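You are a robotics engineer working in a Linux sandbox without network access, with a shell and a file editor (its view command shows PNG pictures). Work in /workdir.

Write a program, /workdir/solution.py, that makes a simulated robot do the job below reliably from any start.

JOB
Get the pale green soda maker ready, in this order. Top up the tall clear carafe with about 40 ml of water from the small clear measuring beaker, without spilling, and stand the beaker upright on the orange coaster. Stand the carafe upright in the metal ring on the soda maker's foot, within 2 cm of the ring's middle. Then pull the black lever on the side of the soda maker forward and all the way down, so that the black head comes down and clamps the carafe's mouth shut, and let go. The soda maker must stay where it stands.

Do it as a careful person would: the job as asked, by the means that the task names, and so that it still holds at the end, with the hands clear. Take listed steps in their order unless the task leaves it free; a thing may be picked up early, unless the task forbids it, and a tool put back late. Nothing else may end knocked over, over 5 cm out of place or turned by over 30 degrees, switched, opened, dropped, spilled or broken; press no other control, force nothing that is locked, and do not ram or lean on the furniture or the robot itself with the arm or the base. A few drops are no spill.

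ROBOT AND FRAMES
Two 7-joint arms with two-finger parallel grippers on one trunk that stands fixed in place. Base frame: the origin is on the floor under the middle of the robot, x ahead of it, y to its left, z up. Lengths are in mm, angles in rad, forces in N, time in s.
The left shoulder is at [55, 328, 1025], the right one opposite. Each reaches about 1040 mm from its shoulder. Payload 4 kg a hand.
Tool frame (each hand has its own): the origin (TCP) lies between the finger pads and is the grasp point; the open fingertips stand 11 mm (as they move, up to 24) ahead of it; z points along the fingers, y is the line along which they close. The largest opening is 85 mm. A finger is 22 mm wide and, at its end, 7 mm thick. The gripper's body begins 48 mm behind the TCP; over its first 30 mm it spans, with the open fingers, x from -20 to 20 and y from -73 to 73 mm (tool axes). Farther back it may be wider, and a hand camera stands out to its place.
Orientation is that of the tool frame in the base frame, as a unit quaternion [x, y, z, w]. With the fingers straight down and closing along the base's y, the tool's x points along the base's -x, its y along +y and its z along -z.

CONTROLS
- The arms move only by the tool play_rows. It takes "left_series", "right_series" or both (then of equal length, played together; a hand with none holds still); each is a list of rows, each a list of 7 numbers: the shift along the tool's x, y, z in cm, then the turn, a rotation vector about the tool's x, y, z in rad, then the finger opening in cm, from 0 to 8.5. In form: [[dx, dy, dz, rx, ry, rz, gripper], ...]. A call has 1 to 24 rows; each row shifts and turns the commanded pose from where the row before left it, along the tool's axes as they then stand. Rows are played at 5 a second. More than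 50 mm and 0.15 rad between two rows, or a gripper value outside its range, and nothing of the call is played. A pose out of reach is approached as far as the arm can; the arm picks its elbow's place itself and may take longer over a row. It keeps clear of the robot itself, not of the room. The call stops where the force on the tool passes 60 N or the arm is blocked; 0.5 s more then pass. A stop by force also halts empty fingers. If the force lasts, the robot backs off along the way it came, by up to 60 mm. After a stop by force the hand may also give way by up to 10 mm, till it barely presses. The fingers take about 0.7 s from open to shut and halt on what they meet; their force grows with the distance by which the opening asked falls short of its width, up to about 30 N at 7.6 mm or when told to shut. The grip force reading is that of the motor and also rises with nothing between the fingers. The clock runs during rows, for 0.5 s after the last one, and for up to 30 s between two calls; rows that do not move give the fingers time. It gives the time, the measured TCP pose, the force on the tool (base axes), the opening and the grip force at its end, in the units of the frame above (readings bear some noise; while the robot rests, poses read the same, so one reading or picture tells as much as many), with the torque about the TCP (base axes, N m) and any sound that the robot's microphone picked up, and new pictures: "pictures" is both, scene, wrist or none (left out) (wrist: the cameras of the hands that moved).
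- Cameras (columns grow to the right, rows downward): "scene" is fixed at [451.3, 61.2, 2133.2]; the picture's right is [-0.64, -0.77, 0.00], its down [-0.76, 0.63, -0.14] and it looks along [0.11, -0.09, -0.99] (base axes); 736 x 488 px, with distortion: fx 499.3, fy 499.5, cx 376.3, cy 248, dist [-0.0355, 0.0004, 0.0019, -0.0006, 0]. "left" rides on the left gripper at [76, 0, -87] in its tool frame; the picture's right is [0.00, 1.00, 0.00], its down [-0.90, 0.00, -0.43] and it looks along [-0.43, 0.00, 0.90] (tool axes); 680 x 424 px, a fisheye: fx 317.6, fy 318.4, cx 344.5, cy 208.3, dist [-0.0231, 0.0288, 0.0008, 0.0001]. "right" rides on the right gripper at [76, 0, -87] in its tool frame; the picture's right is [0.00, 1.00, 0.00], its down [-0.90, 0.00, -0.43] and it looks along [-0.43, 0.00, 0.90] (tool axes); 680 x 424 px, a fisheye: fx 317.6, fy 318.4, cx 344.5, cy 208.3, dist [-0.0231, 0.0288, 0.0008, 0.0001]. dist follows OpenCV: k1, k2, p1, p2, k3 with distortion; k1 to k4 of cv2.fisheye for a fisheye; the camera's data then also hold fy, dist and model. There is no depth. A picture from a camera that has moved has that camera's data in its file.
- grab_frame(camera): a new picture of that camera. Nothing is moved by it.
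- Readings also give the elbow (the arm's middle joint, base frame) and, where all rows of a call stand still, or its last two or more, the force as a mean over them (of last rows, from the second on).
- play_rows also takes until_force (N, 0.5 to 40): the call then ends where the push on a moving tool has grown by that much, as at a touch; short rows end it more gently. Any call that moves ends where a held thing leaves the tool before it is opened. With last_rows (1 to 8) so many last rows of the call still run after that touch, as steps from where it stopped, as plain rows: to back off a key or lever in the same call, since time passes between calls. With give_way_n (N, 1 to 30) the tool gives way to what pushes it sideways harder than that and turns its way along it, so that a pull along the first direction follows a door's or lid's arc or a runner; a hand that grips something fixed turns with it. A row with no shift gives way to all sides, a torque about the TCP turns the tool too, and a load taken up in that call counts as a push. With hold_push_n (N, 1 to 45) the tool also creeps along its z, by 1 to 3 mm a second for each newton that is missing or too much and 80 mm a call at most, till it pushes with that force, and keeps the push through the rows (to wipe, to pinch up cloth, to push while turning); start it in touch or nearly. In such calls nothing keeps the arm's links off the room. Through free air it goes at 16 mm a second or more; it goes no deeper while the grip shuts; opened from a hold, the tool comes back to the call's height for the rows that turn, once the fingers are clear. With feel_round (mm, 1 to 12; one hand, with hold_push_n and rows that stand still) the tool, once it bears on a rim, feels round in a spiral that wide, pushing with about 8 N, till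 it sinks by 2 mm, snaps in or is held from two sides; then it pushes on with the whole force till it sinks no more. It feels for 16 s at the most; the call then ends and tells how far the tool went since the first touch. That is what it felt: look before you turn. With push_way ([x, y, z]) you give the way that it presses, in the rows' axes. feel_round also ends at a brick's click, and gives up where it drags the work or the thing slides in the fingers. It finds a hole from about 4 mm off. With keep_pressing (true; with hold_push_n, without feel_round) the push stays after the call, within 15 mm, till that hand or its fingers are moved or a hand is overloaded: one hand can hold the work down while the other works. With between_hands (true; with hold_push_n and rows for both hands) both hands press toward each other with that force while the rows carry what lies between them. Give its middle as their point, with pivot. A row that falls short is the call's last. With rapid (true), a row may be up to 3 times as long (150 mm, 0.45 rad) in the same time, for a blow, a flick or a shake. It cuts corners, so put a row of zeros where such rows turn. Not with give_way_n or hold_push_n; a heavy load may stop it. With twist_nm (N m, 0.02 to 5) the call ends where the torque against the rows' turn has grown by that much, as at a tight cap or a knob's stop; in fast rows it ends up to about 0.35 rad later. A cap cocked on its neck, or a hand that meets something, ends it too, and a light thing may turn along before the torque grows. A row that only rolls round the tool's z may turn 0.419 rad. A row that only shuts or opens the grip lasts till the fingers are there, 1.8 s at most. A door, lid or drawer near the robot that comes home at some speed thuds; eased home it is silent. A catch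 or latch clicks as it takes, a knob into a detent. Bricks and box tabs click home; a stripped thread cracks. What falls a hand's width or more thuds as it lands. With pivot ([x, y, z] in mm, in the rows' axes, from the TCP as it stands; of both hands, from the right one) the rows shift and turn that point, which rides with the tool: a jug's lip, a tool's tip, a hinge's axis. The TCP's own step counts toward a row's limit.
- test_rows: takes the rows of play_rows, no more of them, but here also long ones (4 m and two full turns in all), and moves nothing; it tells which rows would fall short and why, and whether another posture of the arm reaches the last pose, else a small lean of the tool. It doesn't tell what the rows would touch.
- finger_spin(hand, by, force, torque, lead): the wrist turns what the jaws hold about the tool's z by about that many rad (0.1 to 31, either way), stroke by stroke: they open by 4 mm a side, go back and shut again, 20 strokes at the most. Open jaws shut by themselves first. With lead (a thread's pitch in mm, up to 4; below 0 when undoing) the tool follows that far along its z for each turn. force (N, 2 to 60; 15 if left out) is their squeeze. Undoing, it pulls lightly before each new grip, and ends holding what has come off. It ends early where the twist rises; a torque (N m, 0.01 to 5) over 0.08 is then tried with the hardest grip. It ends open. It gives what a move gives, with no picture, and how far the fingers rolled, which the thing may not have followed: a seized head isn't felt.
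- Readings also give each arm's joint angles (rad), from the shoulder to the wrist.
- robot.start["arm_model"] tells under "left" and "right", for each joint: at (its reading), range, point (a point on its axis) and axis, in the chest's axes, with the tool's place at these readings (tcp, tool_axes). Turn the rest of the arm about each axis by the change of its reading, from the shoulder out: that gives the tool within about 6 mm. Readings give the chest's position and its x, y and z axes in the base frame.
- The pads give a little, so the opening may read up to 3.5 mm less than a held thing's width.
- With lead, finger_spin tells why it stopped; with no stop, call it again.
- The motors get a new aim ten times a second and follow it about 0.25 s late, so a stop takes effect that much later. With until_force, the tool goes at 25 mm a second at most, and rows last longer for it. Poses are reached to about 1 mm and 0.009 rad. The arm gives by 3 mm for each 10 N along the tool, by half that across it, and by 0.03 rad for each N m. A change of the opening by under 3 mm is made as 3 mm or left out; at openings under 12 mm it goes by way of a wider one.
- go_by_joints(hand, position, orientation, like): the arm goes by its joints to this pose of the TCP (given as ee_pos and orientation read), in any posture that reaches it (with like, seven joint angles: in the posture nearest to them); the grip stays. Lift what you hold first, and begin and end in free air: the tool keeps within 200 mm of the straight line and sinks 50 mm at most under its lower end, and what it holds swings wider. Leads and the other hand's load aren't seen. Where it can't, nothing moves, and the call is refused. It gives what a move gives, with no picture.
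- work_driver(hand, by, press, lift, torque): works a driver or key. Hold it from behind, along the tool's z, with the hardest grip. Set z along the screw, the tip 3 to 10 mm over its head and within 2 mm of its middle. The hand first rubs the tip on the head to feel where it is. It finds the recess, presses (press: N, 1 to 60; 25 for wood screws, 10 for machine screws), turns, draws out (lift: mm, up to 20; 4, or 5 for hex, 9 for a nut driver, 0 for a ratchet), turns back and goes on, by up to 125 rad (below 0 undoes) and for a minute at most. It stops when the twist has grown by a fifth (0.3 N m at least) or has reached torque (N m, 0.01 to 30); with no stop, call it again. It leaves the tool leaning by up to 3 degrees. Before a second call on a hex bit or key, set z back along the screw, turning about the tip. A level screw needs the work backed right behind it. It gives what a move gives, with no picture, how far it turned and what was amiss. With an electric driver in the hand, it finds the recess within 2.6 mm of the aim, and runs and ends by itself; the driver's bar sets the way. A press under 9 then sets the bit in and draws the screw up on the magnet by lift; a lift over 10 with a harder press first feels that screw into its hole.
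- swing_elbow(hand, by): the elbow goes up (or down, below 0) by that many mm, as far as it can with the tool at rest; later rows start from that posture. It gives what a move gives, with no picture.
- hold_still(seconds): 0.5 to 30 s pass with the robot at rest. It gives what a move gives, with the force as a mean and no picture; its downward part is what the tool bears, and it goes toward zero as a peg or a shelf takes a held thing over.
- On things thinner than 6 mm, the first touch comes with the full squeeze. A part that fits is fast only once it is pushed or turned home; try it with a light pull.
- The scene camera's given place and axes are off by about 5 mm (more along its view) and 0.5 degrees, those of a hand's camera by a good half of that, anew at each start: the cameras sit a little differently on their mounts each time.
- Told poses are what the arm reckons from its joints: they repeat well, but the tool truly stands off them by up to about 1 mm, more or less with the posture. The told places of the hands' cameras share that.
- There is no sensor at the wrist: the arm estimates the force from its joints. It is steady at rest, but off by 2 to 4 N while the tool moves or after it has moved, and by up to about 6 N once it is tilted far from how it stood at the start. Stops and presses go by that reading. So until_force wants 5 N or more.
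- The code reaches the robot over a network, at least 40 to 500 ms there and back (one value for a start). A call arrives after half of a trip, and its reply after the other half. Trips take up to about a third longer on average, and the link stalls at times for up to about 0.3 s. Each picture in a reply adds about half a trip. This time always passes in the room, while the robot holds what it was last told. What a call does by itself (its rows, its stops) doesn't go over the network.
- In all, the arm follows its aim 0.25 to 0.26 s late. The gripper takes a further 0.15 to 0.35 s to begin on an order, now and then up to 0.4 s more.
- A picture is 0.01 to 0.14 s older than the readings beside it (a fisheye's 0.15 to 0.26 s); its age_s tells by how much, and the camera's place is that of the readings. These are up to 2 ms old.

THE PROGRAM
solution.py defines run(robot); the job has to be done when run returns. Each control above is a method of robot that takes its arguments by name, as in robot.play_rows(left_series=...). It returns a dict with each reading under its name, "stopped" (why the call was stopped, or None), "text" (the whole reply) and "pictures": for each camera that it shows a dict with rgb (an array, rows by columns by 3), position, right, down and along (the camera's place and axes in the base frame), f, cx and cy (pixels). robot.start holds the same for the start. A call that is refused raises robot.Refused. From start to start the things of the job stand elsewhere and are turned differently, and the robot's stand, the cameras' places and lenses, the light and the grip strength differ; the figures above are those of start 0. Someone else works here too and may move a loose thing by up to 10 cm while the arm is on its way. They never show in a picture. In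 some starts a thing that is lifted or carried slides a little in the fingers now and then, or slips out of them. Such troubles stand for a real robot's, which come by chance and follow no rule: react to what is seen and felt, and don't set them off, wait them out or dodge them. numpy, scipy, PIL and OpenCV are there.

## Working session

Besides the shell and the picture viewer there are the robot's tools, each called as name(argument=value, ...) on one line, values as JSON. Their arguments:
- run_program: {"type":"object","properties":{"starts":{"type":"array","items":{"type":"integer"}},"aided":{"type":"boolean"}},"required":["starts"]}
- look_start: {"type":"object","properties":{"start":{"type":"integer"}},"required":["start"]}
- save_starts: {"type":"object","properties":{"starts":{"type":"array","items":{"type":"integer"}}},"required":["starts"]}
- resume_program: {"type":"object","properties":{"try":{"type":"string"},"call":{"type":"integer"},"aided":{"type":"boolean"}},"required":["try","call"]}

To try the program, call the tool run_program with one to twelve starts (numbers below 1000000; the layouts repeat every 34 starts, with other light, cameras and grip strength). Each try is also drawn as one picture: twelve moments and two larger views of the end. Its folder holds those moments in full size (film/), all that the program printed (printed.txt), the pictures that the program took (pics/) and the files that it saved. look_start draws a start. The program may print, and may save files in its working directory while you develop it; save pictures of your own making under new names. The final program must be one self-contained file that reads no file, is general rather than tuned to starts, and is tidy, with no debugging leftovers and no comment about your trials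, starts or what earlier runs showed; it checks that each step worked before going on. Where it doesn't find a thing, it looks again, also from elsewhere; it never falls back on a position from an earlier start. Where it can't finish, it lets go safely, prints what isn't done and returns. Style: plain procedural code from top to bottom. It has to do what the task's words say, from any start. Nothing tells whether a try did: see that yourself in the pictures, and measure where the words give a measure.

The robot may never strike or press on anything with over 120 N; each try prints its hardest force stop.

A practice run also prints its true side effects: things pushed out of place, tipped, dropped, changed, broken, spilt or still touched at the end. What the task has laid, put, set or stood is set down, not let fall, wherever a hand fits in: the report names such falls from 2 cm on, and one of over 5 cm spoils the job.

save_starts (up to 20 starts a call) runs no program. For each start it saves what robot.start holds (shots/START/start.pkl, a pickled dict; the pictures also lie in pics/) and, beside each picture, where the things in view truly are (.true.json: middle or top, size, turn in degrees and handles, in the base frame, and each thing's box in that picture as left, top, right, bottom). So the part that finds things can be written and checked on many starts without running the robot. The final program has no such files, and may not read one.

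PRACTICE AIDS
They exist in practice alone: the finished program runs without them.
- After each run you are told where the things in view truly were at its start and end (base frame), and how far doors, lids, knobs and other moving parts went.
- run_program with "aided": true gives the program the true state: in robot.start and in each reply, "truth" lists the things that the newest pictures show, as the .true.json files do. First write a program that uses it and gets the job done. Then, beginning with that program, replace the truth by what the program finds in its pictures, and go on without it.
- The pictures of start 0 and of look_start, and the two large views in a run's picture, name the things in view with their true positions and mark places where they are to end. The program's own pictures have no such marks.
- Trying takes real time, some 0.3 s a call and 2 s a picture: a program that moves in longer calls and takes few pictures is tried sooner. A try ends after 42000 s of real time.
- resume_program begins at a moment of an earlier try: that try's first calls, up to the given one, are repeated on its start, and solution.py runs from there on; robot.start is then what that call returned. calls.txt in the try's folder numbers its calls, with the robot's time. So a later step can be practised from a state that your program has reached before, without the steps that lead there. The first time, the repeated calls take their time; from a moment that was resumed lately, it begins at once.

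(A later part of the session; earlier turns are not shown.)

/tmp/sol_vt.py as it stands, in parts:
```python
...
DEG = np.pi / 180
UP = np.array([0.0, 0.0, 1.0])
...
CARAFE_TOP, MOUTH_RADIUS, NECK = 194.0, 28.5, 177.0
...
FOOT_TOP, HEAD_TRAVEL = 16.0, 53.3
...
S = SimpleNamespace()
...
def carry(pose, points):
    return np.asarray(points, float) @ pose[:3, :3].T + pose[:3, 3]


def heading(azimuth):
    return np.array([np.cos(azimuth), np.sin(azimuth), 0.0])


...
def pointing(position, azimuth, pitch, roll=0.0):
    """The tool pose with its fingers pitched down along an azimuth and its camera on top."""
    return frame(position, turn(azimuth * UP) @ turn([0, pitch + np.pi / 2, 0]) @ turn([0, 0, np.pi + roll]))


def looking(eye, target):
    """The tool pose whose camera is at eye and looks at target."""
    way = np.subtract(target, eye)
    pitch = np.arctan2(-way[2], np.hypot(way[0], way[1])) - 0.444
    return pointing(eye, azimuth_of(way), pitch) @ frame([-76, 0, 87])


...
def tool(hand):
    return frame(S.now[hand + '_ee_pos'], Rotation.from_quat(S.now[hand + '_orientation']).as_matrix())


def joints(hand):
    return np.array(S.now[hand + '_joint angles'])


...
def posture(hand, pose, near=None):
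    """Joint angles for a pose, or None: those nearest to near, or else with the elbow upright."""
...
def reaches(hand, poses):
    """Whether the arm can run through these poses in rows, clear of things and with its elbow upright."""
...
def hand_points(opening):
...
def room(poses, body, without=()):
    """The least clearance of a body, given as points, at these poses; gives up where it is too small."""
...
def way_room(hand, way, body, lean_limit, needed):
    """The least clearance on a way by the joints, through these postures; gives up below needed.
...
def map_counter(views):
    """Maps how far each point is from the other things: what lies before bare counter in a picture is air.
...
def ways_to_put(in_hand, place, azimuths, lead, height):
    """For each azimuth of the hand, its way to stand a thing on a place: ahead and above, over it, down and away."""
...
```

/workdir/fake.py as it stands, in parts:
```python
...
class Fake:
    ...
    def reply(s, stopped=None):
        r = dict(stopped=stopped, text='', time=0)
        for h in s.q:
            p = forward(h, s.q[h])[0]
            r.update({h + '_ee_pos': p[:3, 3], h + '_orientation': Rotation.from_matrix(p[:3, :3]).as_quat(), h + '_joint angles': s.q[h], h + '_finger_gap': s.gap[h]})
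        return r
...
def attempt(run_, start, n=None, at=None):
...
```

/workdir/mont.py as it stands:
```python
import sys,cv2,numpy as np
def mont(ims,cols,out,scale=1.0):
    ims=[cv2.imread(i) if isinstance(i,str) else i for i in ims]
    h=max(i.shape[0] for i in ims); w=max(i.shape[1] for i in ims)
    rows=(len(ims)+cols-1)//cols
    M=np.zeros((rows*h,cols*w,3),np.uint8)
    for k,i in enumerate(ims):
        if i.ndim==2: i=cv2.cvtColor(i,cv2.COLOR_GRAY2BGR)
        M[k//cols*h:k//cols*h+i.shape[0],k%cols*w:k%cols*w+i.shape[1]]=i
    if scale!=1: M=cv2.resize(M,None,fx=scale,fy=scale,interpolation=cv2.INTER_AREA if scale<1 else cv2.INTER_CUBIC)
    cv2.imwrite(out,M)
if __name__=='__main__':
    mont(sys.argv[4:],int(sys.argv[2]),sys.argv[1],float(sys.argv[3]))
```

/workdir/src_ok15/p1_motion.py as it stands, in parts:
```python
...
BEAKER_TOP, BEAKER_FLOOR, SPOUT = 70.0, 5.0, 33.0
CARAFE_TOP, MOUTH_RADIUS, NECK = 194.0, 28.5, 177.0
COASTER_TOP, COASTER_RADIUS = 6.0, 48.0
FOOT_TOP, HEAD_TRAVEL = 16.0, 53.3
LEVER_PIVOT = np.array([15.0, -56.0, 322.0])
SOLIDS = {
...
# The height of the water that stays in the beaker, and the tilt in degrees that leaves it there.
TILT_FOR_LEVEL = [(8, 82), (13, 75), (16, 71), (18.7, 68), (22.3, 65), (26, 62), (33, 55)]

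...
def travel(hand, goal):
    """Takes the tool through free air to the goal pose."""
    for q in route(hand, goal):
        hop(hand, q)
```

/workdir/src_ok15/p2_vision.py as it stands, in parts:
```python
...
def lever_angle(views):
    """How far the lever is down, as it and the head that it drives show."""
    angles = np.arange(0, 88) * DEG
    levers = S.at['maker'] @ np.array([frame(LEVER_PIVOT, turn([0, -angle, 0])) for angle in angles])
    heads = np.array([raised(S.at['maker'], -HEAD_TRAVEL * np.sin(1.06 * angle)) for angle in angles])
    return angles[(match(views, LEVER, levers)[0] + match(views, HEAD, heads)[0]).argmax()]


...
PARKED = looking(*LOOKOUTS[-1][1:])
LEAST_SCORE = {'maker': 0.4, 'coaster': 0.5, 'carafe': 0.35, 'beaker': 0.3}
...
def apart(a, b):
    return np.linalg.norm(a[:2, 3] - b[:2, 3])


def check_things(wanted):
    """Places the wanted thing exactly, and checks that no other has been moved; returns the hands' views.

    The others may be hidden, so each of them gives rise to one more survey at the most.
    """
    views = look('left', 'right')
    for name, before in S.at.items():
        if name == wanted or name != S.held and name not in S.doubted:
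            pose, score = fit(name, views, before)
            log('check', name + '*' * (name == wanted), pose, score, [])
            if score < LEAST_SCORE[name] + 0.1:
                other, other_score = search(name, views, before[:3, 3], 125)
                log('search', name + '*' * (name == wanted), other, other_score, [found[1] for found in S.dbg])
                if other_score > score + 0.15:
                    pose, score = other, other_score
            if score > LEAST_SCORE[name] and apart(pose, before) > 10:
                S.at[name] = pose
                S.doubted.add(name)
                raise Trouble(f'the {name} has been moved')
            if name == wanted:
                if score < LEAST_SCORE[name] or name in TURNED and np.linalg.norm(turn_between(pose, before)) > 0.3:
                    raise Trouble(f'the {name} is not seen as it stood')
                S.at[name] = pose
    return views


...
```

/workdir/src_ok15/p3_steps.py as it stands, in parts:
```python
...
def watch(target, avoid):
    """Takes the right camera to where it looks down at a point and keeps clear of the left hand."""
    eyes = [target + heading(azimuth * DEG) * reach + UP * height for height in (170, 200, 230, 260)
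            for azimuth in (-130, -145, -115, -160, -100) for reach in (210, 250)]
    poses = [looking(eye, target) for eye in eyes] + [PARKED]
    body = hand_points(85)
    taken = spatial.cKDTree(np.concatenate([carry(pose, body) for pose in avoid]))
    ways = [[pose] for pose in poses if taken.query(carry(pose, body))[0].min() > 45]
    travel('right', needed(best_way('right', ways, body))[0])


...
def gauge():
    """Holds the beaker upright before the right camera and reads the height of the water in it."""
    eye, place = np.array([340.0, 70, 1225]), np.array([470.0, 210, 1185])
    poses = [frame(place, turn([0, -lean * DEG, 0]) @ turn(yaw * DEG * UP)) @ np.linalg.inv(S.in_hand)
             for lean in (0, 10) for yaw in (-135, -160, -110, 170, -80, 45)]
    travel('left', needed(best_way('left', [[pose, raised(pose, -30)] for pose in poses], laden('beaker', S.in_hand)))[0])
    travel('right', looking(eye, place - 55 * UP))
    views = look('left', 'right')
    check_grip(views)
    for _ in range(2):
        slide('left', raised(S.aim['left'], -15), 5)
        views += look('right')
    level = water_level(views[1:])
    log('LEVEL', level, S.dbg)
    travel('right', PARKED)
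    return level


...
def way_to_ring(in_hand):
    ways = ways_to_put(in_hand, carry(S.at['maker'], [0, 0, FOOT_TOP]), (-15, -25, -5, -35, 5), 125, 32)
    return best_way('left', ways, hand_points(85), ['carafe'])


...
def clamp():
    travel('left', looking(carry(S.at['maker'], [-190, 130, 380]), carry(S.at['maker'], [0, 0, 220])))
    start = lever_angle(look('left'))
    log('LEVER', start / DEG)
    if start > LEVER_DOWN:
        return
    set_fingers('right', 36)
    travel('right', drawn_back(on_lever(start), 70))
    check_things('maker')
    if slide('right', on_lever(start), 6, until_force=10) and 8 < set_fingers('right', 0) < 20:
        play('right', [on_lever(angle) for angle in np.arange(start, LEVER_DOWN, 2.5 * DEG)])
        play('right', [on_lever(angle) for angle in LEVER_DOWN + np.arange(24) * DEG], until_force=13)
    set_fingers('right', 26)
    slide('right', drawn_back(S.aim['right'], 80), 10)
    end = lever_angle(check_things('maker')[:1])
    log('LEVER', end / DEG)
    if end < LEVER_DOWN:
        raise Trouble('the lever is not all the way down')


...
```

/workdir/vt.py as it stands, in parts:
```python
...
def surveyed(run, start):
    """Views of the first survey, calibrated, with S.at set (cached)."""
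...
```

```bash
cd /workdir && cat vt.py rv.py && grep -E '##|STOP|>>' runs/015_start4/log.txt | cut -c1-170 && ls runs/015_start4
```

```text
"""Helpers for offline vision tests."""
import rv, numpy as np, cv2, time, glob, sys
from mont import mont
from types import SimpleNamespace
_text = ''.join(open('/workdir/src/' + f).read() for f in ('p1_motion.py', 'p2_vision.py', 'p3_steps.py'))
open('/tmp/sol_vt.py', 'w').write(_text)
exec(compile(_text, '/tmp/sol_vt.py', 'exec'))
S.L = 20; S.dbg = None
log = lambda *a: None
S.front = 300
NAMES = {'beaker': 'small measuring beaker', 'carafe': 'soda carafe', 'coaster': 'cork coaster', 'maker': 'soda maker stand'}
AIDED = [(9, 2), (9, 5), (9, 8)] + [(10, s) for s in (0, 3, 4, 7, 12, 14, 16, 18, 23, 24)]
def true_pose(T, name):
    t = T[NAMES[name]]
    if name == 'maker': return standing(*t['top'][:2], (t['yaw'] + 90) * DEG)
    yaw = t['yaw'] * DEG * (name == 'beaker'); c = np.array(t['centre']) + 19.5 * heading(yaw) * (name == 'beaker')
    return standing(c[0], c[1], yaw, t['foot_top_z'][0])
def load(run, start, keep=lambda p: True):
    C = rv.calls(run, start); S.robot = SimpleNamespace(start=C[0]['reply']); S.now = {}; T = {}; out = []
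    S.mount = {c: np.zeros(6) for c in ('left', 'right', 'scene')}; S.held = None
    P = rv.pictures(run, start)
    for c in C:
        S.now.update(c['reply']); T.update({t['name']: t for t in c['reply'].get('truth') or []})
        for p in P:
            if p['n'] == c['n'] and keep(p):
                v = view_of(p['cam'], rv.rgb(p)); v.n, v.stack, v.call, v.T, v.left = c['n'], c['stack'], c, dict(T), tool('left')
                v.truth = {n: true_pose(T, n) for n in NAMES if NAMES[n] in T}; out.append(v)
    return out
def draw(view, parts, centre=None, half=(110, 80), s=2, g=0.7, mask=False, text=''):
    im = (255 * (view.rgb[..., ::-1] / 255.) ** g).astype(np.uint8)
    if mask: im[~view.clear] = im[~view.clear] // 2 + np.uint8([80, 0, 0])
    if centre is None: o = np.zeros(2)
    else:
        u = np.rint(project(view, np.array(centre, float))); o = u - half; im = cv2.getRectSubPix(im, (2 * half[0] + 1, 2 * half[1] + 1), tuple(u))
    im = cv2.resize(im, None, fx=s, fy=s, interpolation=cv2.INTER_CUBIC)
    for k, (pieces, pose) in enumerate(parts):
        for u in trace(view, pieces, pose)[0]:
            cv2.circle(im, tuple(np.rint(((u - o + .5) * s - .5) * 8).astype(int).tolist()), 6, [(0, 255, 0), (255, 0, 255), (255, 255, 0)][k % 3], -1, cv2.LINE_AA, 3)
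    return rv.label(im, '%s %s' % (view.n, text))
def off(a, b): return np.round([*(a[:2, 3] - b[:2, 3]), (azimuth_of(a[:3, 0]) - azimuth_of(b[:3, 0]) + np.pi) % (2 * np.pi) / DEG - 180], 1).tolist()
def calibrate_true(V, names=NAMES):
    def scene(c):
        out = []
        for v in V:
            v.pose = v.told @ nudge(c[:6] if v.camera == 'left' else c[6:])
            out += [(v, outline(n), v.truth[n]) for n in names]
        return out
    c = settle(scene, [3, 3, 3, .005, .005, .005] * 2); scene(c); S.mount['left'], S.mount['right'] = c[:6], c[6:]
    return c
def rectv(v,pose,ex,ey,o,xr,yr,s=5,edges=False):
    xs=np.arange(xr[0],xr[1],1/s); ys=np.arange(yr[1],yr[0],-1/s)
    P=carry(pose,np.array(o,float)+xs[None,:,None]*np.array(ex)+ys[:,None,None]*np.array(ey))
    return sample(np.linalg.norm(v.edges,axis=2).astype(np.float32) if edges else v.rgb[...,::-1].copy(),project(v,P))
def grid(im,xr,yr,s=5):
    im=np.ascontiguousarray(im.clip(0,255).astype(np.uint8))
    if im.ndim==2: im=cv2.cvtColor(im,cv2.COLOR_GRAY2BGR)
    for x in range(xr[0],xr[1],10):
        cv2.putText(im,str(x),((x-xr[0])*s-8,im.shape[0]-4),0,0.35,(0,255,255),1)
        for y in range(yr[0],yr[1],10): cv2.circle(im,((x-xr[0])*s,(yr[1]-y)*s),1,(0,255,255),-1)
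    for y in range(yr[0],yr[1],10): cv2.putText(im,str(y),(0,(yr[1]-y)*s+4),0,0.35,(0,255,255),1)
    return im
def prepared(run, start, keep):
    V=load(run,start,lambda p:p['cam']!='scene' and ('survey' in p['stack'] or keep(p))); H=[v for v in V if 'survey' in v.stack]; T=H[-1].truth or [c['at'] for c in rv.calls(run,start) if len(c['at'])==4][0]
    for cam in('left','right'): find_mount([v for v in H if v.camera==cam])
    S.at={n:T[n] for n in NAMES}; calibrate(H)
    for v in V: v.pose=v.told@nudge(S.mount[v.camera])
    return H,[v for v in V if 'survey' not in v.stack]
import os, pickle
def surveyed(run, start):
    """Views of the first survey, calibrated, with S.at set (cached)."""
    C=rv.calls(run,start); n1=[c['n'] for c in C if 'top_up' in c['stack']][0]
    V=load(run,start,lambda p:p['n']<n1 and ('survey' in p['stack'] or p['cam']=='scene')); H=[v for v in V if v.camera!='scene']
    f='/tmp/cal_%d_%d.pkl'%(run,start)
    if not os.path.exists(f):
        for cam in('left','right'): find_mount([v for v in V if v.camera==cam])
        S.at=dict(C[n1]['at']); calibrate(H); pickle.dump((S.mount,S.at),open(f,'wb'))
    S.mount,S.at=pickle.load(open(f,'rb'))
    for v in V: v.pose=v.told@nudge(S.mount[v.camera])
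    return V
def map_picture(full,text=''):
    top=(full[...,:48]*np.arange(1,49)).max(2); im=cv2.applyColorMap(np.uint8(top*5.3),cv2.COLORMAP_TURBO); im[top==0]=0
    im=cv2.resize(im,None,fx=5,fy=5,interpolation=cv2.INTER_NEAREST); sx,sy=S.at['maker'][:2,3]
    P=lambda x,y:(int((y+755)*.5),int((x+155)*.5))
    for x,y,r in ((-185,-110,45),(-185,-45,20),(-140,380,85),(55,-310,85),(-175,-310,75),(107,0,44)): cv2.circle(im,P(sx+x,sy+y),int(r*.5),(255,255,255))
    cv2.rectangle(im,P(sx-400,sy-455),P(sx+300,sy-900),(255,255,255)); cv2.rectangle(im,P(sx-52,sy+277),P(sx+300,sy+490),(255,255,255))
    for n in NAMES: cv2.circle(im,P(*S.at[n][:2,3]),int(SOLIDS[n][0][2]*.5),(0,255,0))
    c=P(sx,sy); im=np.pad(im,((199,199),(199,199),(0,0)))[c[1]+199-230:c[1]+199+130,c[0]+199-300:c[0]+199+290]
    return rv.label(np.ascontiguousarray(im[::-1,::-1]),text)
"""Loads recorded runs."""
import sys, pickle, glob, cv2, numpy as np
from mont import mont
def folder(run, start): return f'/workdir/runs/{run:03d}_start{start}'
def calls(run, start): return pickle.load(open(folder(run, start) + '/calls.pkl', 'rb'))
def pictures(run, start):
    out = []; files = {cam: sorted(glob.glob(folder(run, start) + '/pics/*_%s.png' % cam), key=lambda f: int(f.split('/')[-1].split('_')[0])) for cam in ('left', 'right', 'scene')}
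    for c in calls(run, start):
        for cam, p in c['pics'].items():
            p = dict(p, cam=cam, n=c['n'], stack=c['stack'], call=c, file=files[cam].pop(0))
            out.append(p)
    return out
def rgb(p):
    p['rgb'] = np.ascontiguousarray(cv2.imread(p['file'])[..., ::-1]); return p
def bgr(p, g=1.0):
    im = cv2.imread(p['file'])
    return im if g == 1 else (255 * (im / 255.) ** g).astype(np.uint8)
def label(im, text): cv2.putText(im, text, (5, 15), 0, 0.5, (0, 255, 255), 1); return im
if __name__ == '__main__':
    run, start, cols = map(int, sys.argv[1:4]); P = {p['n']: p for p in pictures(run, start)}
    mont([label(bgr(P[int(n)]), n + ' ' + '>'.join(P[int(n)]['stack'])) for n in sys.argv[4:]], cols, 'v/a.png')
   ## survey maker [807, -57, 910] score 1.13 err [1.9, 2.7, 0.0] yaw -0  1.13 0.32 0.23 0.21
   ## survey coaster [884, 133, 910] score 1.45 err [3.3, 3.3, 0.0] yaw 0  1.45 0.34 0.00 0.00
   ## survey carafe [572, 58, 910] score 0.73 err [1.1, 0.5, 0.0] yaw 0  0.73 0.32 0.31 0.22
   ## survey beaker [621, 171, 910] score 0.50 err [0.5, 1.2, 0.0] yaw -1  0.50 0.29 0.28 0.22
   ## check maker [805, -60, 910] score 1.02 err [-0.0, -0.2, 0.0] yaw 0  
   ## check coaster [882, 130, 910] score 1.12 err [0.9, 0.5, 0.0] yaw 0  
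   ## check carafe [571, 56, 910] score 0.83 err [0.2, -0.8, 0.0] yaw 0  
   ## check beaker* [620, 170, 910] score 0.60 err [-0.1, 0.0, 0.0] yaw 2  
   ## held beaker [620, 169, 935] score 0.70 err [-0.1, 0.0, 0.5] yaw 1 slip [-0.2, 0.9, 0.0] [0.1, -0.6, 0.2] 
   ## held beaker [470, 210, 1185] score 0.56 err [1.2, -0.7, 0.5] yaw 4 slip [-0.5, 0.3, 0.3] [0.1, -0.1, 0.2] 
   ## LEVEL 41.7(0.63) 10.0(-0.02) 61.9(-0.09)
   ## check maker [805, -60, 910] score 1.09 err [0.3, -0.5, 0.0] yaw 0  
   ## check coaster [883, 129, 910] score 1.58 err [1.7, -1.3, 0.0] yaw 0  
   ## check carafe* [572, 57, 910] score 0.85 err [0.7, -0.2, 0.0] yaw 0  
   ## check maker [806, -60, 910] score 1.02 err [0.5, 0.3, 0.0] yaw 0  
   ## check coaster [882, 130, 910] score 1.58 err [0.9, 0.0, 0.0] yaw 0  
   ## check carafe* [572, 57, 910] score 0.54 err [1.3, 0.1, 0.0] yaw 0  
   ## held beaker [631, 26, 1138] score 0.58  slip [0.9, -0.8, 0.1] [-0.4, -0.4, 1.1] 
   ## POUR 20.1 66.9
   ## held beaker [471, 211, 1185] score 0.56 err [0.8, -0.9, -0.1] yaw 4 slip [0.7, 0.8, 0.2] [0.1, -0.3, 1.6] 
   ## LEVEL 21.8(0.65) 24.5(0.23) 10.0(-0.07)
   ## check maker [805, -60, 910] score 0.94 err [0.4, 0.4, 0.0] yaw 0  
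   ## check coaster [882, 131, 910] score 1.07 err [0.8, 0.5, 0.0] yaw 0  
   ## check carafe [572, 58, 910] score 0.75 err [0.8, 0.5, 0.0] yaw 0  
   ## held beaker [650, 150, 1005] score 0.55 err [0.0, 0.0, 0.2] yaw 4 slip [0.9, -0.6, -0.5] [0.1, 0.0, 0.4] 
   STOP stopped in row 7 (left hand): the force on the tool changed by as much as was asked; the commanded pose now li
   ## check maker [806, -60, 910] score 0.95 err [0.5, 0.2, 0.0] yaw 0  
   ## check coaster [882, 131, 910] score 1.07 err [0.9, 0.6, 0.0] yaw 0  
   ## check carafe [571, 56, 910] score 0.82 err [0.0, -0.8, 0.0] yaw 0  
   ## check beaker* [651, 151, 910] score 0.47 err [0.7, 0.0, 0.0] yaw -11  
   ## check maker [805, -59, 910] score 0.97 err [0.1, 1.4, 0.0] yaw -0  
   ## check coaster [882, 130, 910] score 1.56 err [0.5, 0.2, 0.0] yaw 0  
   ## check carafe [572, 58, 910] score 0.74 err [0.6, 1.1, 0.0] yaw 0  
   ## check beaker* [650, 152, 910] score 0.43 err [0.4, 1.2, 0.0] yaw -0  
   ## held beaker [651, 152, 935] score 0.49 err [-0.4, 0.7, -0.3] yaw -0 slip [0.3, -0.2, 0.2] [-0.1, -0.2, 0.3] 
   ## check maker [805, -60, 910] score 0.93 err [0.1, 0.3, 0.0] yaw -0  
   ## check coaster* [881, 130, 910] score 1.14 err [0.3, 0.0, 0.0] yaw 0  
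   ## check carafe [573, 58, 910] score 0.71 err [2.0, 1.2, 0.0] yaw 0  
   ## held beaker [826, 102, 985] score 0.57 err [-1.2, -0.4, 0.6] yaw -0 slip [-6.1, 0.9, 2.8] [0.2, -0.1, 0.1] 
   ## check maker [805, -59, 910] score 0.71 err [-0.2, 0.9, 0.0] yaw -1  
   ## check coaster* [881, 130, 910] score 0.61 err [-0.5, -0.1, 0.0] yaw 0  
   ## check carafe [573, 58, 910] score 0.73 err [2.0, 1.1, 0.0] yaw 0  
   ## held beaker [882, 119, 942] score 0.65 err [-0.3, -0.9, 0.8] yaw 0 slip [0.0, 0.1, -0.1] [-0.4, 0.7, -0.3] 
   STOP stopped in row 8 (left hand): the force on the tool changed by as much as was asked; the commanded pose now li
   ## TOUCH 0.2
   ## check maker [805, -59, 910] score 0.92 err [-0.2, 0.6, 0.0] yaw -0  
   ## check coaster [881, 130, 910] score 1.43 err [0.0, 0.1, 0.0] yaw 0  
   ## check carafe [573, 58, 910] score 0.72 err [2.0, 1.0, 0.0] yaw 0  
   ## check beaker* [881, 119, 916] score 0.67 err [-0.3, 0.3, 0.0] yaw 0  
   ## check maker [805, -60, 910] score 1.08 err [0.3, 0.4, 0.0] yaw -0  
   ## check coaster [881, 130, 910] score 1.31 err [0.1, 0.2, 0.0] yaw 0  
   ## check carafe* [571, 57, 910] score 0.73 err [-0.1, 0.2, 0.0] yaw 0  
   ## check beaker [883, 120, 916] score 0.62 err [2.0, 1.0, 0.0] yaw 2  
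   ## held carafe [574, 54, 932] score 0.67 err [1.7, -1.6, -0.9] yaw 0 slip [-1.6, 0.7, 1.9] [-0.0, 0.8, -0.5] 
   ## check maker* [805, -60, 910] score 0.63 err [0.3, 0.3, 0.0] yaw -0  
   ## check coaster [881, 130, 910] score -0.01 err [0.0, 0.5, 0.0] yaw 0  
   ## search coaster [841, 215, 910] score 0.00 err [-40.2, 84.9, 0.0] yaw 0  0.00 0.00 0.00 0.00
   ## check beaker [882, 120, 916] score 0.45 err [0.3, 0.7, 0.0] yaw -128  
   ## held carafe [684, -28, 957] score 0.69 err [0.7, -0.6, -1.5] yaw 0 slip [-0.5, 0.2, -0.8] [0.0, 0.2, 0.0] 
   ## check maker* [804, -60, 910] score 0.43 err [-0.6, -0.0, 0.0] yaw 2  
   ## search maker* [804, -60, 910] score 0.43 err [-0.6, -0.0, 0.0] yaw 2  0.43 0.23 0.21 0.21
   ## check coaster [881, 130, 910] score 0.79 err [-0.2, 0.3, 0.0] yaw 0  
   ## check beaker [882, 120, 916] score 0.23 err [0.3, 0.7, 0.0] yaw -114  
   ## search beaker [875, -6, 910] score 0.41 err [-6.3, -124.7, -6.0] yaw -172  0.41 0.36 0.31 0.26
   ## TROUBLE the beaker has been moved
   ## survey maker [805, -60, 910] score 1.14 err [-0.3, -0.1, 0.0] yaw -0  1.14 0.34 0.28 0.21
   ## survey coaster [881, 130, 910] score 1.28 err [-0.1, -0.1, 0.0] yaw 0  1.28 0.00 0.00 0.00
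   ## survey beaker [884, 120, 916] score 0.62 err [2.5, 1.5, 0.0] yaw -1  0.62 0.30 0.28 0.25
   ## check maker* [805, -60, 910] score 0.62 err [-0.3, 0.4, 0.0] yaw -0  
   ## check coaster [881, 130, 910] score -0.01 err [0.4, 0.4, 0.0] yaw 0  
   ## search coaster [871, 215, 910] score 0.40 err [-10.1, 85.0, 0.0] yaw 0  0.40 0.00 0.00 0.00
   ## held carafe [685, -27, 958] score 0.71 err [0.8, -0.1, -1.3] yaw 0 slip [-0.4, -0.4, 0.5] [-0.0, 0.1, -0.2] 
   ## check maker* [804, -60, 910] score 0.42 err [-0.7, 0.2, 0.0] yaw 1  
   ## search maker* [804, -60, 910] score 0.42 err [-0.7, 0.2, 0.0] yaw 1  0.42 0.25 0.25 0.23
   ## check coaster [881, 130, 910] score 0.76 err [0.3, 0.1, 0.0] yaw 0  
   ## held carafe [807, -59, 952] score 0.51 err [3.9, 0.1, -2.3] yaw 0 slip [0.1, -0.2, 0.6] [0.0, 0.6, 0.4] 
   STOP stopped in row 8 (left hand): the force on the tool changed by as much as was asked; the commanded pose now li
   ## TOUCH -1.5
   ## check maker [805, -60, 910] score 0.61 err [-0.4, 0.5, 0.0] yaw -0  
   ## check coaster [881, 130, 910] score 0.97 err [0.1, 0.0, 0.0] yaw 0  
   ## check carafe* [801, -61, 926] score 0.78 err [-0.3, 0.2, 0.0] yaw 0  
   ## LEVER 2.0
   ## check maker* [805, -60, 910] score 0.78 err [-0.4, 0.5, 0.0] yaw -0  
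   ## check coaster [881, 131, 910] score 0.36 err [-0.0, 0.8, 0.0] yaw 0  
   ## search coaster [886, 130, 910] score 0.32 err [4.9, 0.4, 0.0] yaw 0  0.32 0.00 0.00 0.00
   ## check carafe [802, -61, 926] score 0.71 err [1.0, 0.5, 0.0] yaw 0  
   STOP stopped in row 1 (right hand): the force on the tool changed by as much as was asked; the commanded pose now l
   ## check maker* [804, -59, 910] score 0.62 err [-0.6, 2.0, 0.0] yaw -1  
   ## check coaster [881, 131, 910] score 0.37 err [-0.0, 0.7, 0.0] yaw 0  
   ## search coaster [886, 130, 910] score 0.32 err [4.9, 0.3, 0.0] yaw 0  0.32 0.00 0.00 0.00
   ## check carafe [800, -59, 926] score 0.45 err [-2.5, 3.1, 0.0] yaw 0  
   ## LEVER 86.0
calls.pkl
calls.txt
film
film.png
log.txt
pics
printed.txt
solution.py
```

```bash
cd /workdir && export OMP_NUM_THREADS=1 OPENBLAS_NUM_THREADS=1 && cat > t_watch.py <<'EOF'
from vt import *
for a in sys.argv[1:]:
    run,start=map(int,a.split('_')); V=surveyed(run,start); map_counter(V); del V
    S.at['carafe']=S.at['maker']; S.at['beaker']=S.at['coaster']; S.held='carafe'
    S.in_hand=np.linalg.inv(pointing([0,0,NECK],0,8*DEG))
    ways=ways_to_put(S.in_hand, carry(S.at['maker'], [0, 0, FOOT_TOP]), (-15,-25,-35,-45), 125, 32); body=hand_points(85)
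    print(a,S.at['maker'][:2,3].round(),[(round(room(w,body,['carafe'])),reaches('left',w)) for w in ways])
    way=ways[2]
    target=carry(S.at['maker'],[0,0,110])
    taken = spatial.cKDTree(np.concatenate([carry(pose, body) for pose in way]))
    for height in (170,210,250,290):
        line=''
        for azimuth in (-120,-130,-140,-150):
            for reach in (230,270,310):
                p=looking(target+heading(azimuth*DEG)*reach+UP*height,target)
                line+='%4.0f/%3.0f%s'%(room([p],body),taken.query(carry(p,body))[0].min(),'+' if reaches('right',[p]) else ' ')
            line+=' |'
        print(height,line)
EOF
python t_watch.py 15_4 13_0 13_9 13_18
```

```text
15_4 [805. -59.] [(15, True), (15, True), (15, True), (15, True)]
170 -111/ 65 -141/ 99 -171/135  | -61/ 56  -91/ 90 -101/125  | -11/ 42  -31/ 76  -31/111  |  -5/ 33+   9/ 64+   9/ 91+ |
210 -111/ 74 -141/107 -171/142  | -71/ 65 -101/ 98 -101/132  | -11/ 51  -31/ 83  -31/116  |  39/ 38+  40/ 64+  39/ 96+ |
250 -111/ 85 -151/117 -171/152  | -71/ 75 -101/106 -101/139  | -11/ 60  -31/ 90  -31/123  |  59/ 41+  49/ 70+  49/103+ |
290 -111/ 97 -151/129 -171/163  | -71/ 84 -101/116 -101/149  | -11/ 69  -31/100  -31/132  |  59/ 50+  49/ 80+  49/112+ |
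13_0 [703. -59.] [(15, True), (15, True), (15, True), (15, True)]
170 -111/ 65 -141/ 99 -161/135  | -61/ 56  -91/ 90  -91/125  | -11/ 42  -21/ 76  -21/111  |  -1/ 33+  13/ 64    9/ 91  |
210 -111/ 74 -141/107 -161/142  | -71/ 65  -91/ 98  -91/132  | -11/ 51  -21/ 83  -21/116  |  40/ 38+  40/ 64   39/ 96  |
250 -111/ 85 -151/117 -161/152  | -71/ 75  -91/106  -81/139  | -11/ 60  -21/ 90  -21/123  |  62/ 41+  57/ 70+  62/103+ |
290 -111/ 97 -151/129 -161/163  | -61/ 84  -91/116  -81/149  | -11/ 69  -21/100  -21/132  |  60/ 50+  57/ 80+  62/112+ |
13_9 [756. -60.] [(15, True), (15, True), (15, True), (15, True)]
170 -121/ 65 -151/ 99 -171/135  | -71/ 56 -101/ 90 -101/125  | -21/ 42  -31/ 76  -31/111  |  -1/ 33+  19/ 64+  19/ 91  |
210 -121/ 74 -161/107 -171/142  | -81/ 65 -101/ 98 -101/132  | -21/ 51  -31/ 83  -31/116  |  44/ 38+  44/ 64+  44/ 96+ |
250 -121/ 85 -161/117 -171/152  | -81/ 75 -101/106 -101/139  | -21/ 60  -31/ 90  -31/123  |  49/ 41+  44/ 70+  44/103+ |
290 -121/ 97 -161/129 -171/163  | -81/ 84 -101/116 -101/149  | -21/ 69  -31/100  -31/132  |  49/ 50+  44/ 80+  44/112+ |
13_18 [705.  -9.] [(15, True), (15, True), (15, True), (15, True)]
170  -48/ 65  -72/ 99  -93/135  | -11/ 56  -11/ 90  -41/125  |   9/ 42+   9/ 76+  19/111  |  -1/ 33+  13/ 64   19/ 91  |
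210  -36/ 74  -64/107 -103/142  | -11/ 65  -21/ 98  -41/132  |  45/ 51+  49/ 83+  21/116+ |  45/ 38+  49/ 64+  49/ 96  |
250  -31/ 85  -71/117 -101/152  |  -1/ 75  -21/106  -51/139  |  49/ 60+  49/ 90+  21/123+ |  80/ 41+  80/ 70+  89/103+ |
290  -31/ 97  -71/129 -101/163  |   9/ 84+ -21/116  -51/149  |  53/ 69+  49/100+  21/132+ |  74/ 50+ 104/ 80+ 119/112+ |
```

```bash
cd /workdir && export OMP_NUM_THREADS=1 OPENBLAS_NUM_THREADS=1 && python - <<'EOF'
import re
def sub(f,a,b):
    s=open(f).read(); assert s.count(a)==1,(f,a,s.count(a)); open(f,'w').write(s.replace(a,b))
p1,p2,p3='src/p1_motion.py','src/p2_vision.py','src/p3_steps.py'
sub(p1,"CARAFE_TOP, MOUTH_RADIUS, NECK = 194.0, 28.5, 177.0\nCOASTER_TOP, COASTER_RADIUS = 6.0, 48.0\nFOOT_TOP, HEAD_TRAVEL = 16.0, 53.3\n",
       "CARAFE_TOP, NECK = 194.0, 177.0\nCOASTER_TOP, FOOT_TOP, HEAD_TRAVEL = 6.0, 16.0, 53.3\n")
sub(p1,"[(8, 82), (13, 75), (16, 71), (18.7, 68), (22.3, 65), (26, 62), (33, 55)]","[(8, 82), (13, 75.5), (16, 72), (18.7, 69), (22.3, 66), (26, 62.5), (33, 55)]")
sub(p2,"            if score > LEAST_SCORE[name] and apart(pose, before) > 10:","            if score > LEAST_SCORE[name] + 0.15 * (name != wanted) and apart(pose, before) > 10:")
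sub(p3,"""for height in (170, 200, 230, 260)
            for azimuth in (-130, -145, -115, -160, -100) for reach in (210, 250)]""","""for height in (210, 250, 290)
            for azimuth in (-140, -150, -160) for reach in (250, 290)]""")
sub(p3,"(-15, -25, -5, -35, 5), 125, 32)","(-35, -25, -45, -15, -5), 125, 32)")
sub(p3,"""    end = lever_angle(check_things('maker')[:1])""","""    travel('right', PARKED)
    end = lever_angle(check_things('maker')[:1])""")
EOF
./build.sh dev && time ./allfake.sh
```

```text
13_0:0 25s 61 hops, least 22 l [17, -70, -84] pasta [71, 255, 1130] map-1 beaker_to_coaster>stand_on>let_go: b az166 p90 | b az166 p64 | c az-5 p8 | !!! there is no clear way for the hand @run>clamp>travel>route
13_9:1 15s 55 hops, least 35 l [17, -68, -21] dish [-215, 293, 980] map29 top_up>take_beaker>take: b az-140 p90 | b az180 p52 | c az-20 p8
13_12:2 15s 56 hops, least 21 l [17, -60, -21] pasta [-59, 257, 1071] map19 beaker_to_coaster>travel: b az140 p90 | b az28 p40 | c az-20 p8
13_1:3 17s 53 hops, least 25 l [-173, 37, 38] handle [-192, 0, 955] map23 carafe_to_ring>lift>slide: b az180 p90 | b az180 p52 | c az-20 p8 | jump 0.32 run | jump 0.34 run
13_1:4 14s 58 hops, least 17 l [17, -70, -84] pasta [11, 260, 1119] map19 beaker_to_coaster>stand_on>let_go: b az-140 p90 | b az152 p52 | c az-20 p8 | jump 0.54 run
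13_18:5 16s 60 hops, least 27 l [-173, 36, 39] handle [-185, 2, 1026] map31 carafe_to_ring>travel: b az14 p78 | b az0 p64 | c az-5 p8
13_0:6 21s 56 hops, least 27 l [17, -70, -84] pasta [49, 250, 1130] map9 beaker_to_coaster>stand_on>let_go: b az180 p90 | b az152 p64 | c az-5 p8
13_9:7 12s 64 hops, least 8 l [11, -47, 19] dish [-165, 290, 943] map9 top_up>take_beaker>take: b az28 p78 | jump 0.34 top_up | jump 0.30 top_up | b az-28 p64 | c az-5 p8
10_4:8 12s 55 hops, least 36 l [17, -70, -84] pasta [-39, 241, 1119] map19 beaker_to_coaster>stand_on>let_go: b az-166 p90 | b az180 p52 | c az-20 p8 | jump 0.31 run
13_1:9 15s 53 hops, least 15 l [17, -68, -21] pasta [95, 262, 984] map19 beaker_to_coaster>stand_on>let_go: b az-152 p90 | b az180 p52 | c az-20 p8
13_9:10 13s 62 hops, least 15 l [-11, -47, 19] dish [-116, 283, 940] map13 top_up>take_beaker>take: b az152 p90 | b az180 p52 | c az-5 p8
13_12:11 17s 62 hops, least 18 l [6, -70, -45] pasta [-64, 263, 1015] map21 beaker_to_coaster>take_beaker>take: b az-140 p90 | b az166 p52 | c az-5 p8
13_1:12 19s 59 hops, least 16 l [17, -70, -45] pasta [-65, 267, 1007] map13 beaker_to_coaster>take_beaker>take: b az140 p90 | b az-14 p64 | c az-5 p8
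13_9:13 11s 59 hops, least 33 l [17, -68, -21] pasta [12, 244, 983] map19 beaker_to_coaster>stand_on>let_go: b az166 p90 | b az180 p64 | c az-5 p8
13_12:14 19s 63 hops, least 18 l [17, -68, -21] pasta [-64, 264, 992] map21 beaker_to_coaster>take_beaker>take: b az-152 p90 | b az-14 p52 | c az-5 p8
13_0:15 22s 61 hops, least 29 l [17, -68, -21] dish [-172, 278, 980] map21 top_up>take_beaker>take: b az-180 p90 | b az180 p52 | c az-20 p8 | !!! there is no clear way for the hand @run>clamp>travel>route
13_1:16 28s 79 hops, least 10 l [17, 68, -21] dish [-151, 294, 972] map9 beaker_to_coaster>take_beaker>put_aside: b az-40 p90 | c az-20 p8 | b az-28 p78 | b az-28 p52 | jump 0.54 run
13_12:17 17s 66 hops, least 18 l [17, -68, -21] pasta [-64, 264, 992] map21 beaker_to_coaster>take_beaker>take: b az-152 p90 | b az-14 p52 | c az-50 p8
13_0:18 20s 67 hops, least 16 l [-6, -68, -21] dish [-196, 300, 972] map9 beaker_to_coaster>take_beaker>take: b az-140 p90 | jump 0.33 top_up | b az166 p52 | c az10 p8 | !!! there is no clear way for the hand @run>clamp>travel>rou
13_1:19 11s 53 hops, least 12 l [17, -70, -84] pasta [-41, 265, 1119] map9 beaker_to_coaster>stand_on>let_go: b az-152 p90 | b az180 p52 | c az-20 p8 | jump 0.31 run
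10_4:20 13s 61 hops, least 34 l [17, -68, -21] pasta [15, 243, 984] map19 beaker_to_coaster>stand_on>let_go: b az-152 p78 | b az152 p52 | c az-20 p8 | jump 0.54 run
13_1:21 18s 65 hops, least 13 l [17, -68, -21] pasta [3, 264, 984] map19 beaker_to_coaster>stand_on>let_go: b az180 p90 | b az166 p52 | c az-20 p8 | jump 0.32 run | jump 0.34 run
13_9:22 15s 63 hops, least 25 l [17, -68, -21] dish [-202, 298, 980] map16 top_up>take_beaker>take: b az-152 p90 | b az152 p64 | c az-50 p8
10_4:23 18s 63 hops, least 28 l [11, -47, 19] dish [-206, 288, 943] map21 top_up>take_beaker>take: b az52 p78 | b az0 p78 | b az-14 p52 | c az-35 p8 | jump 0.31 run
13_0:24 20s 60 hops, least 21 l [-175, 39, 27] handle [-173, -5, 961] map21 carafe_to_ring>travel: b az152 p78 | b az180 p52 | c az-20 p8 | !!! there is no clear way for the hand @run>clamp>travel>route
13_9:25 14s 61 hops, least 46 l [-17, -68, -21] dish [-163, 253, 976] map41 top_up>take_beaker>take: b az180 p78 | c az-5 p8
13_18:26 13s 60 hops, least 22 l [17, -70, -84] pasta [-47, 255, 1044] map-1 beaker_to_coaster>stand_on>let_go: b az-180 p90 | b az180 p52 | c az-20 p8
13_1:27 18s 58 hops, least 18 l [17, -70, -84] pasta [34, 259, 1119] map19 beaker_to_coaster>stand_on>let_go: b az180 p90 | b az152 p52 | c az-20 p8
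13_9:28 18s 64 hops, least 24 l [-32, 3, -9] dish [-142, 274, 974] map21 top_up>take_beaker>take: b az-180 p90 | b az-166 p64 | c az-20 p8 | jump 0.32 run | jump 0.34 run
10_4:29 16s 63 hops, least 19 l [17, 68, -21] dish [-115, 291, 980] map13 top_up>take_beaker>take: b az152 p90 | b az-28 p64 | c az-20 p8 | jump 0.54 run
13_1:30 23s 65 hops, least 23 l [75, -46, -140] pasta [-45, 254, 1186] map29 beaker_to_coaster>take_beaker>put_aside: c az-20 p8 | b az-140 p90 | b az180 p52
13_9:31 11s 59 hops, least 34 l [-17, -68, -21] dish [-150, 265, 976] map31 top_up>take_beaker>take: b az0 p78 | c az-5 p8
13_12:32 17s 55 hops, least 15 l [17, -68, -21] pasta [22, 262, 984] map19 beaker_to_coaster>stand_on>let_go: b az180 p90 | b az180 p52 | c az-20 p8
13_9:33 13s 59 hops, least 9 l [11, -47, 19] dish [-185, 297, 951] map9 beaker_to_coaster>take_beaker>take: b az-140 p90 | b az180 p52 | c az-20 p8 | jump 0.54 run
real	5m2.478s
user	9m41.225s
sys	0m4.467s
```

```bash
cd /workdir && export OMP_NUM_THREADS=1 OPENBLAS_NUM_THREADS=1 && cat > t_x.py <<'EOF'
import fake, vt, builtins
from vt import *
G=vars(vt); old=G['route']
def route_(hand,goal):
    try: return old(hand,goal)
    except Trouble:
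        builtins.print('FAIL',hand,tool(hand)[:3,3].round(),joints(hand).round(2),'->',goal[:3,3].round(),posture(hand,goal).round(2), 'rooms',room([tool(hand)],hand_points(S.now[hand+'_finger_gap'])),room([goal],hand_points(S.now[hand+'_finger_gap'])), way_room(hand,[joints(hand),posture(hand,goal)],hand_points(S.now[hand+'_finger_gap']),9,-99)); raise
G['route']=route_
for a in sys.argv[1:]: builtins.print(a, fake.attempt(*map(int, a.replace(':', '_').split('_')))[-100:])
EOF
python t_x.py 13_0:0 13_0:24
```

```text
FAIL right [ 570. -116. 1213.] [ 0.86  0.55  0.15  2.29  2.44  1.73 -2.99] -> [ 397. -228. 1236.] [-0.63 -0.32  0.04  2.19 -1.28  1.38  1.83] rooms 30.622776601683796 27.284271247461902 -101.0
13_0:0 90 | b az166 p64 | c az-5 p8 | !!! there is no clear way for the hand @run>clamp>travel>route_>route
FAIL right [ 570.  -66. 1213.] [ 1.02  0.59  0.22  2.18  2.34  1.66 -2.94] -> [ 397. -228. 1236.] [-0.63 -0.32  0.04  2.19 -1.28  1.38  1.83] rooms 30.622776601683796 -1.0 -101.0
13_0:24 8 | b az180 p52 | c az-20 p8 | !!! there is no clear way for the hand @run>clamp>travel>route_>route
```

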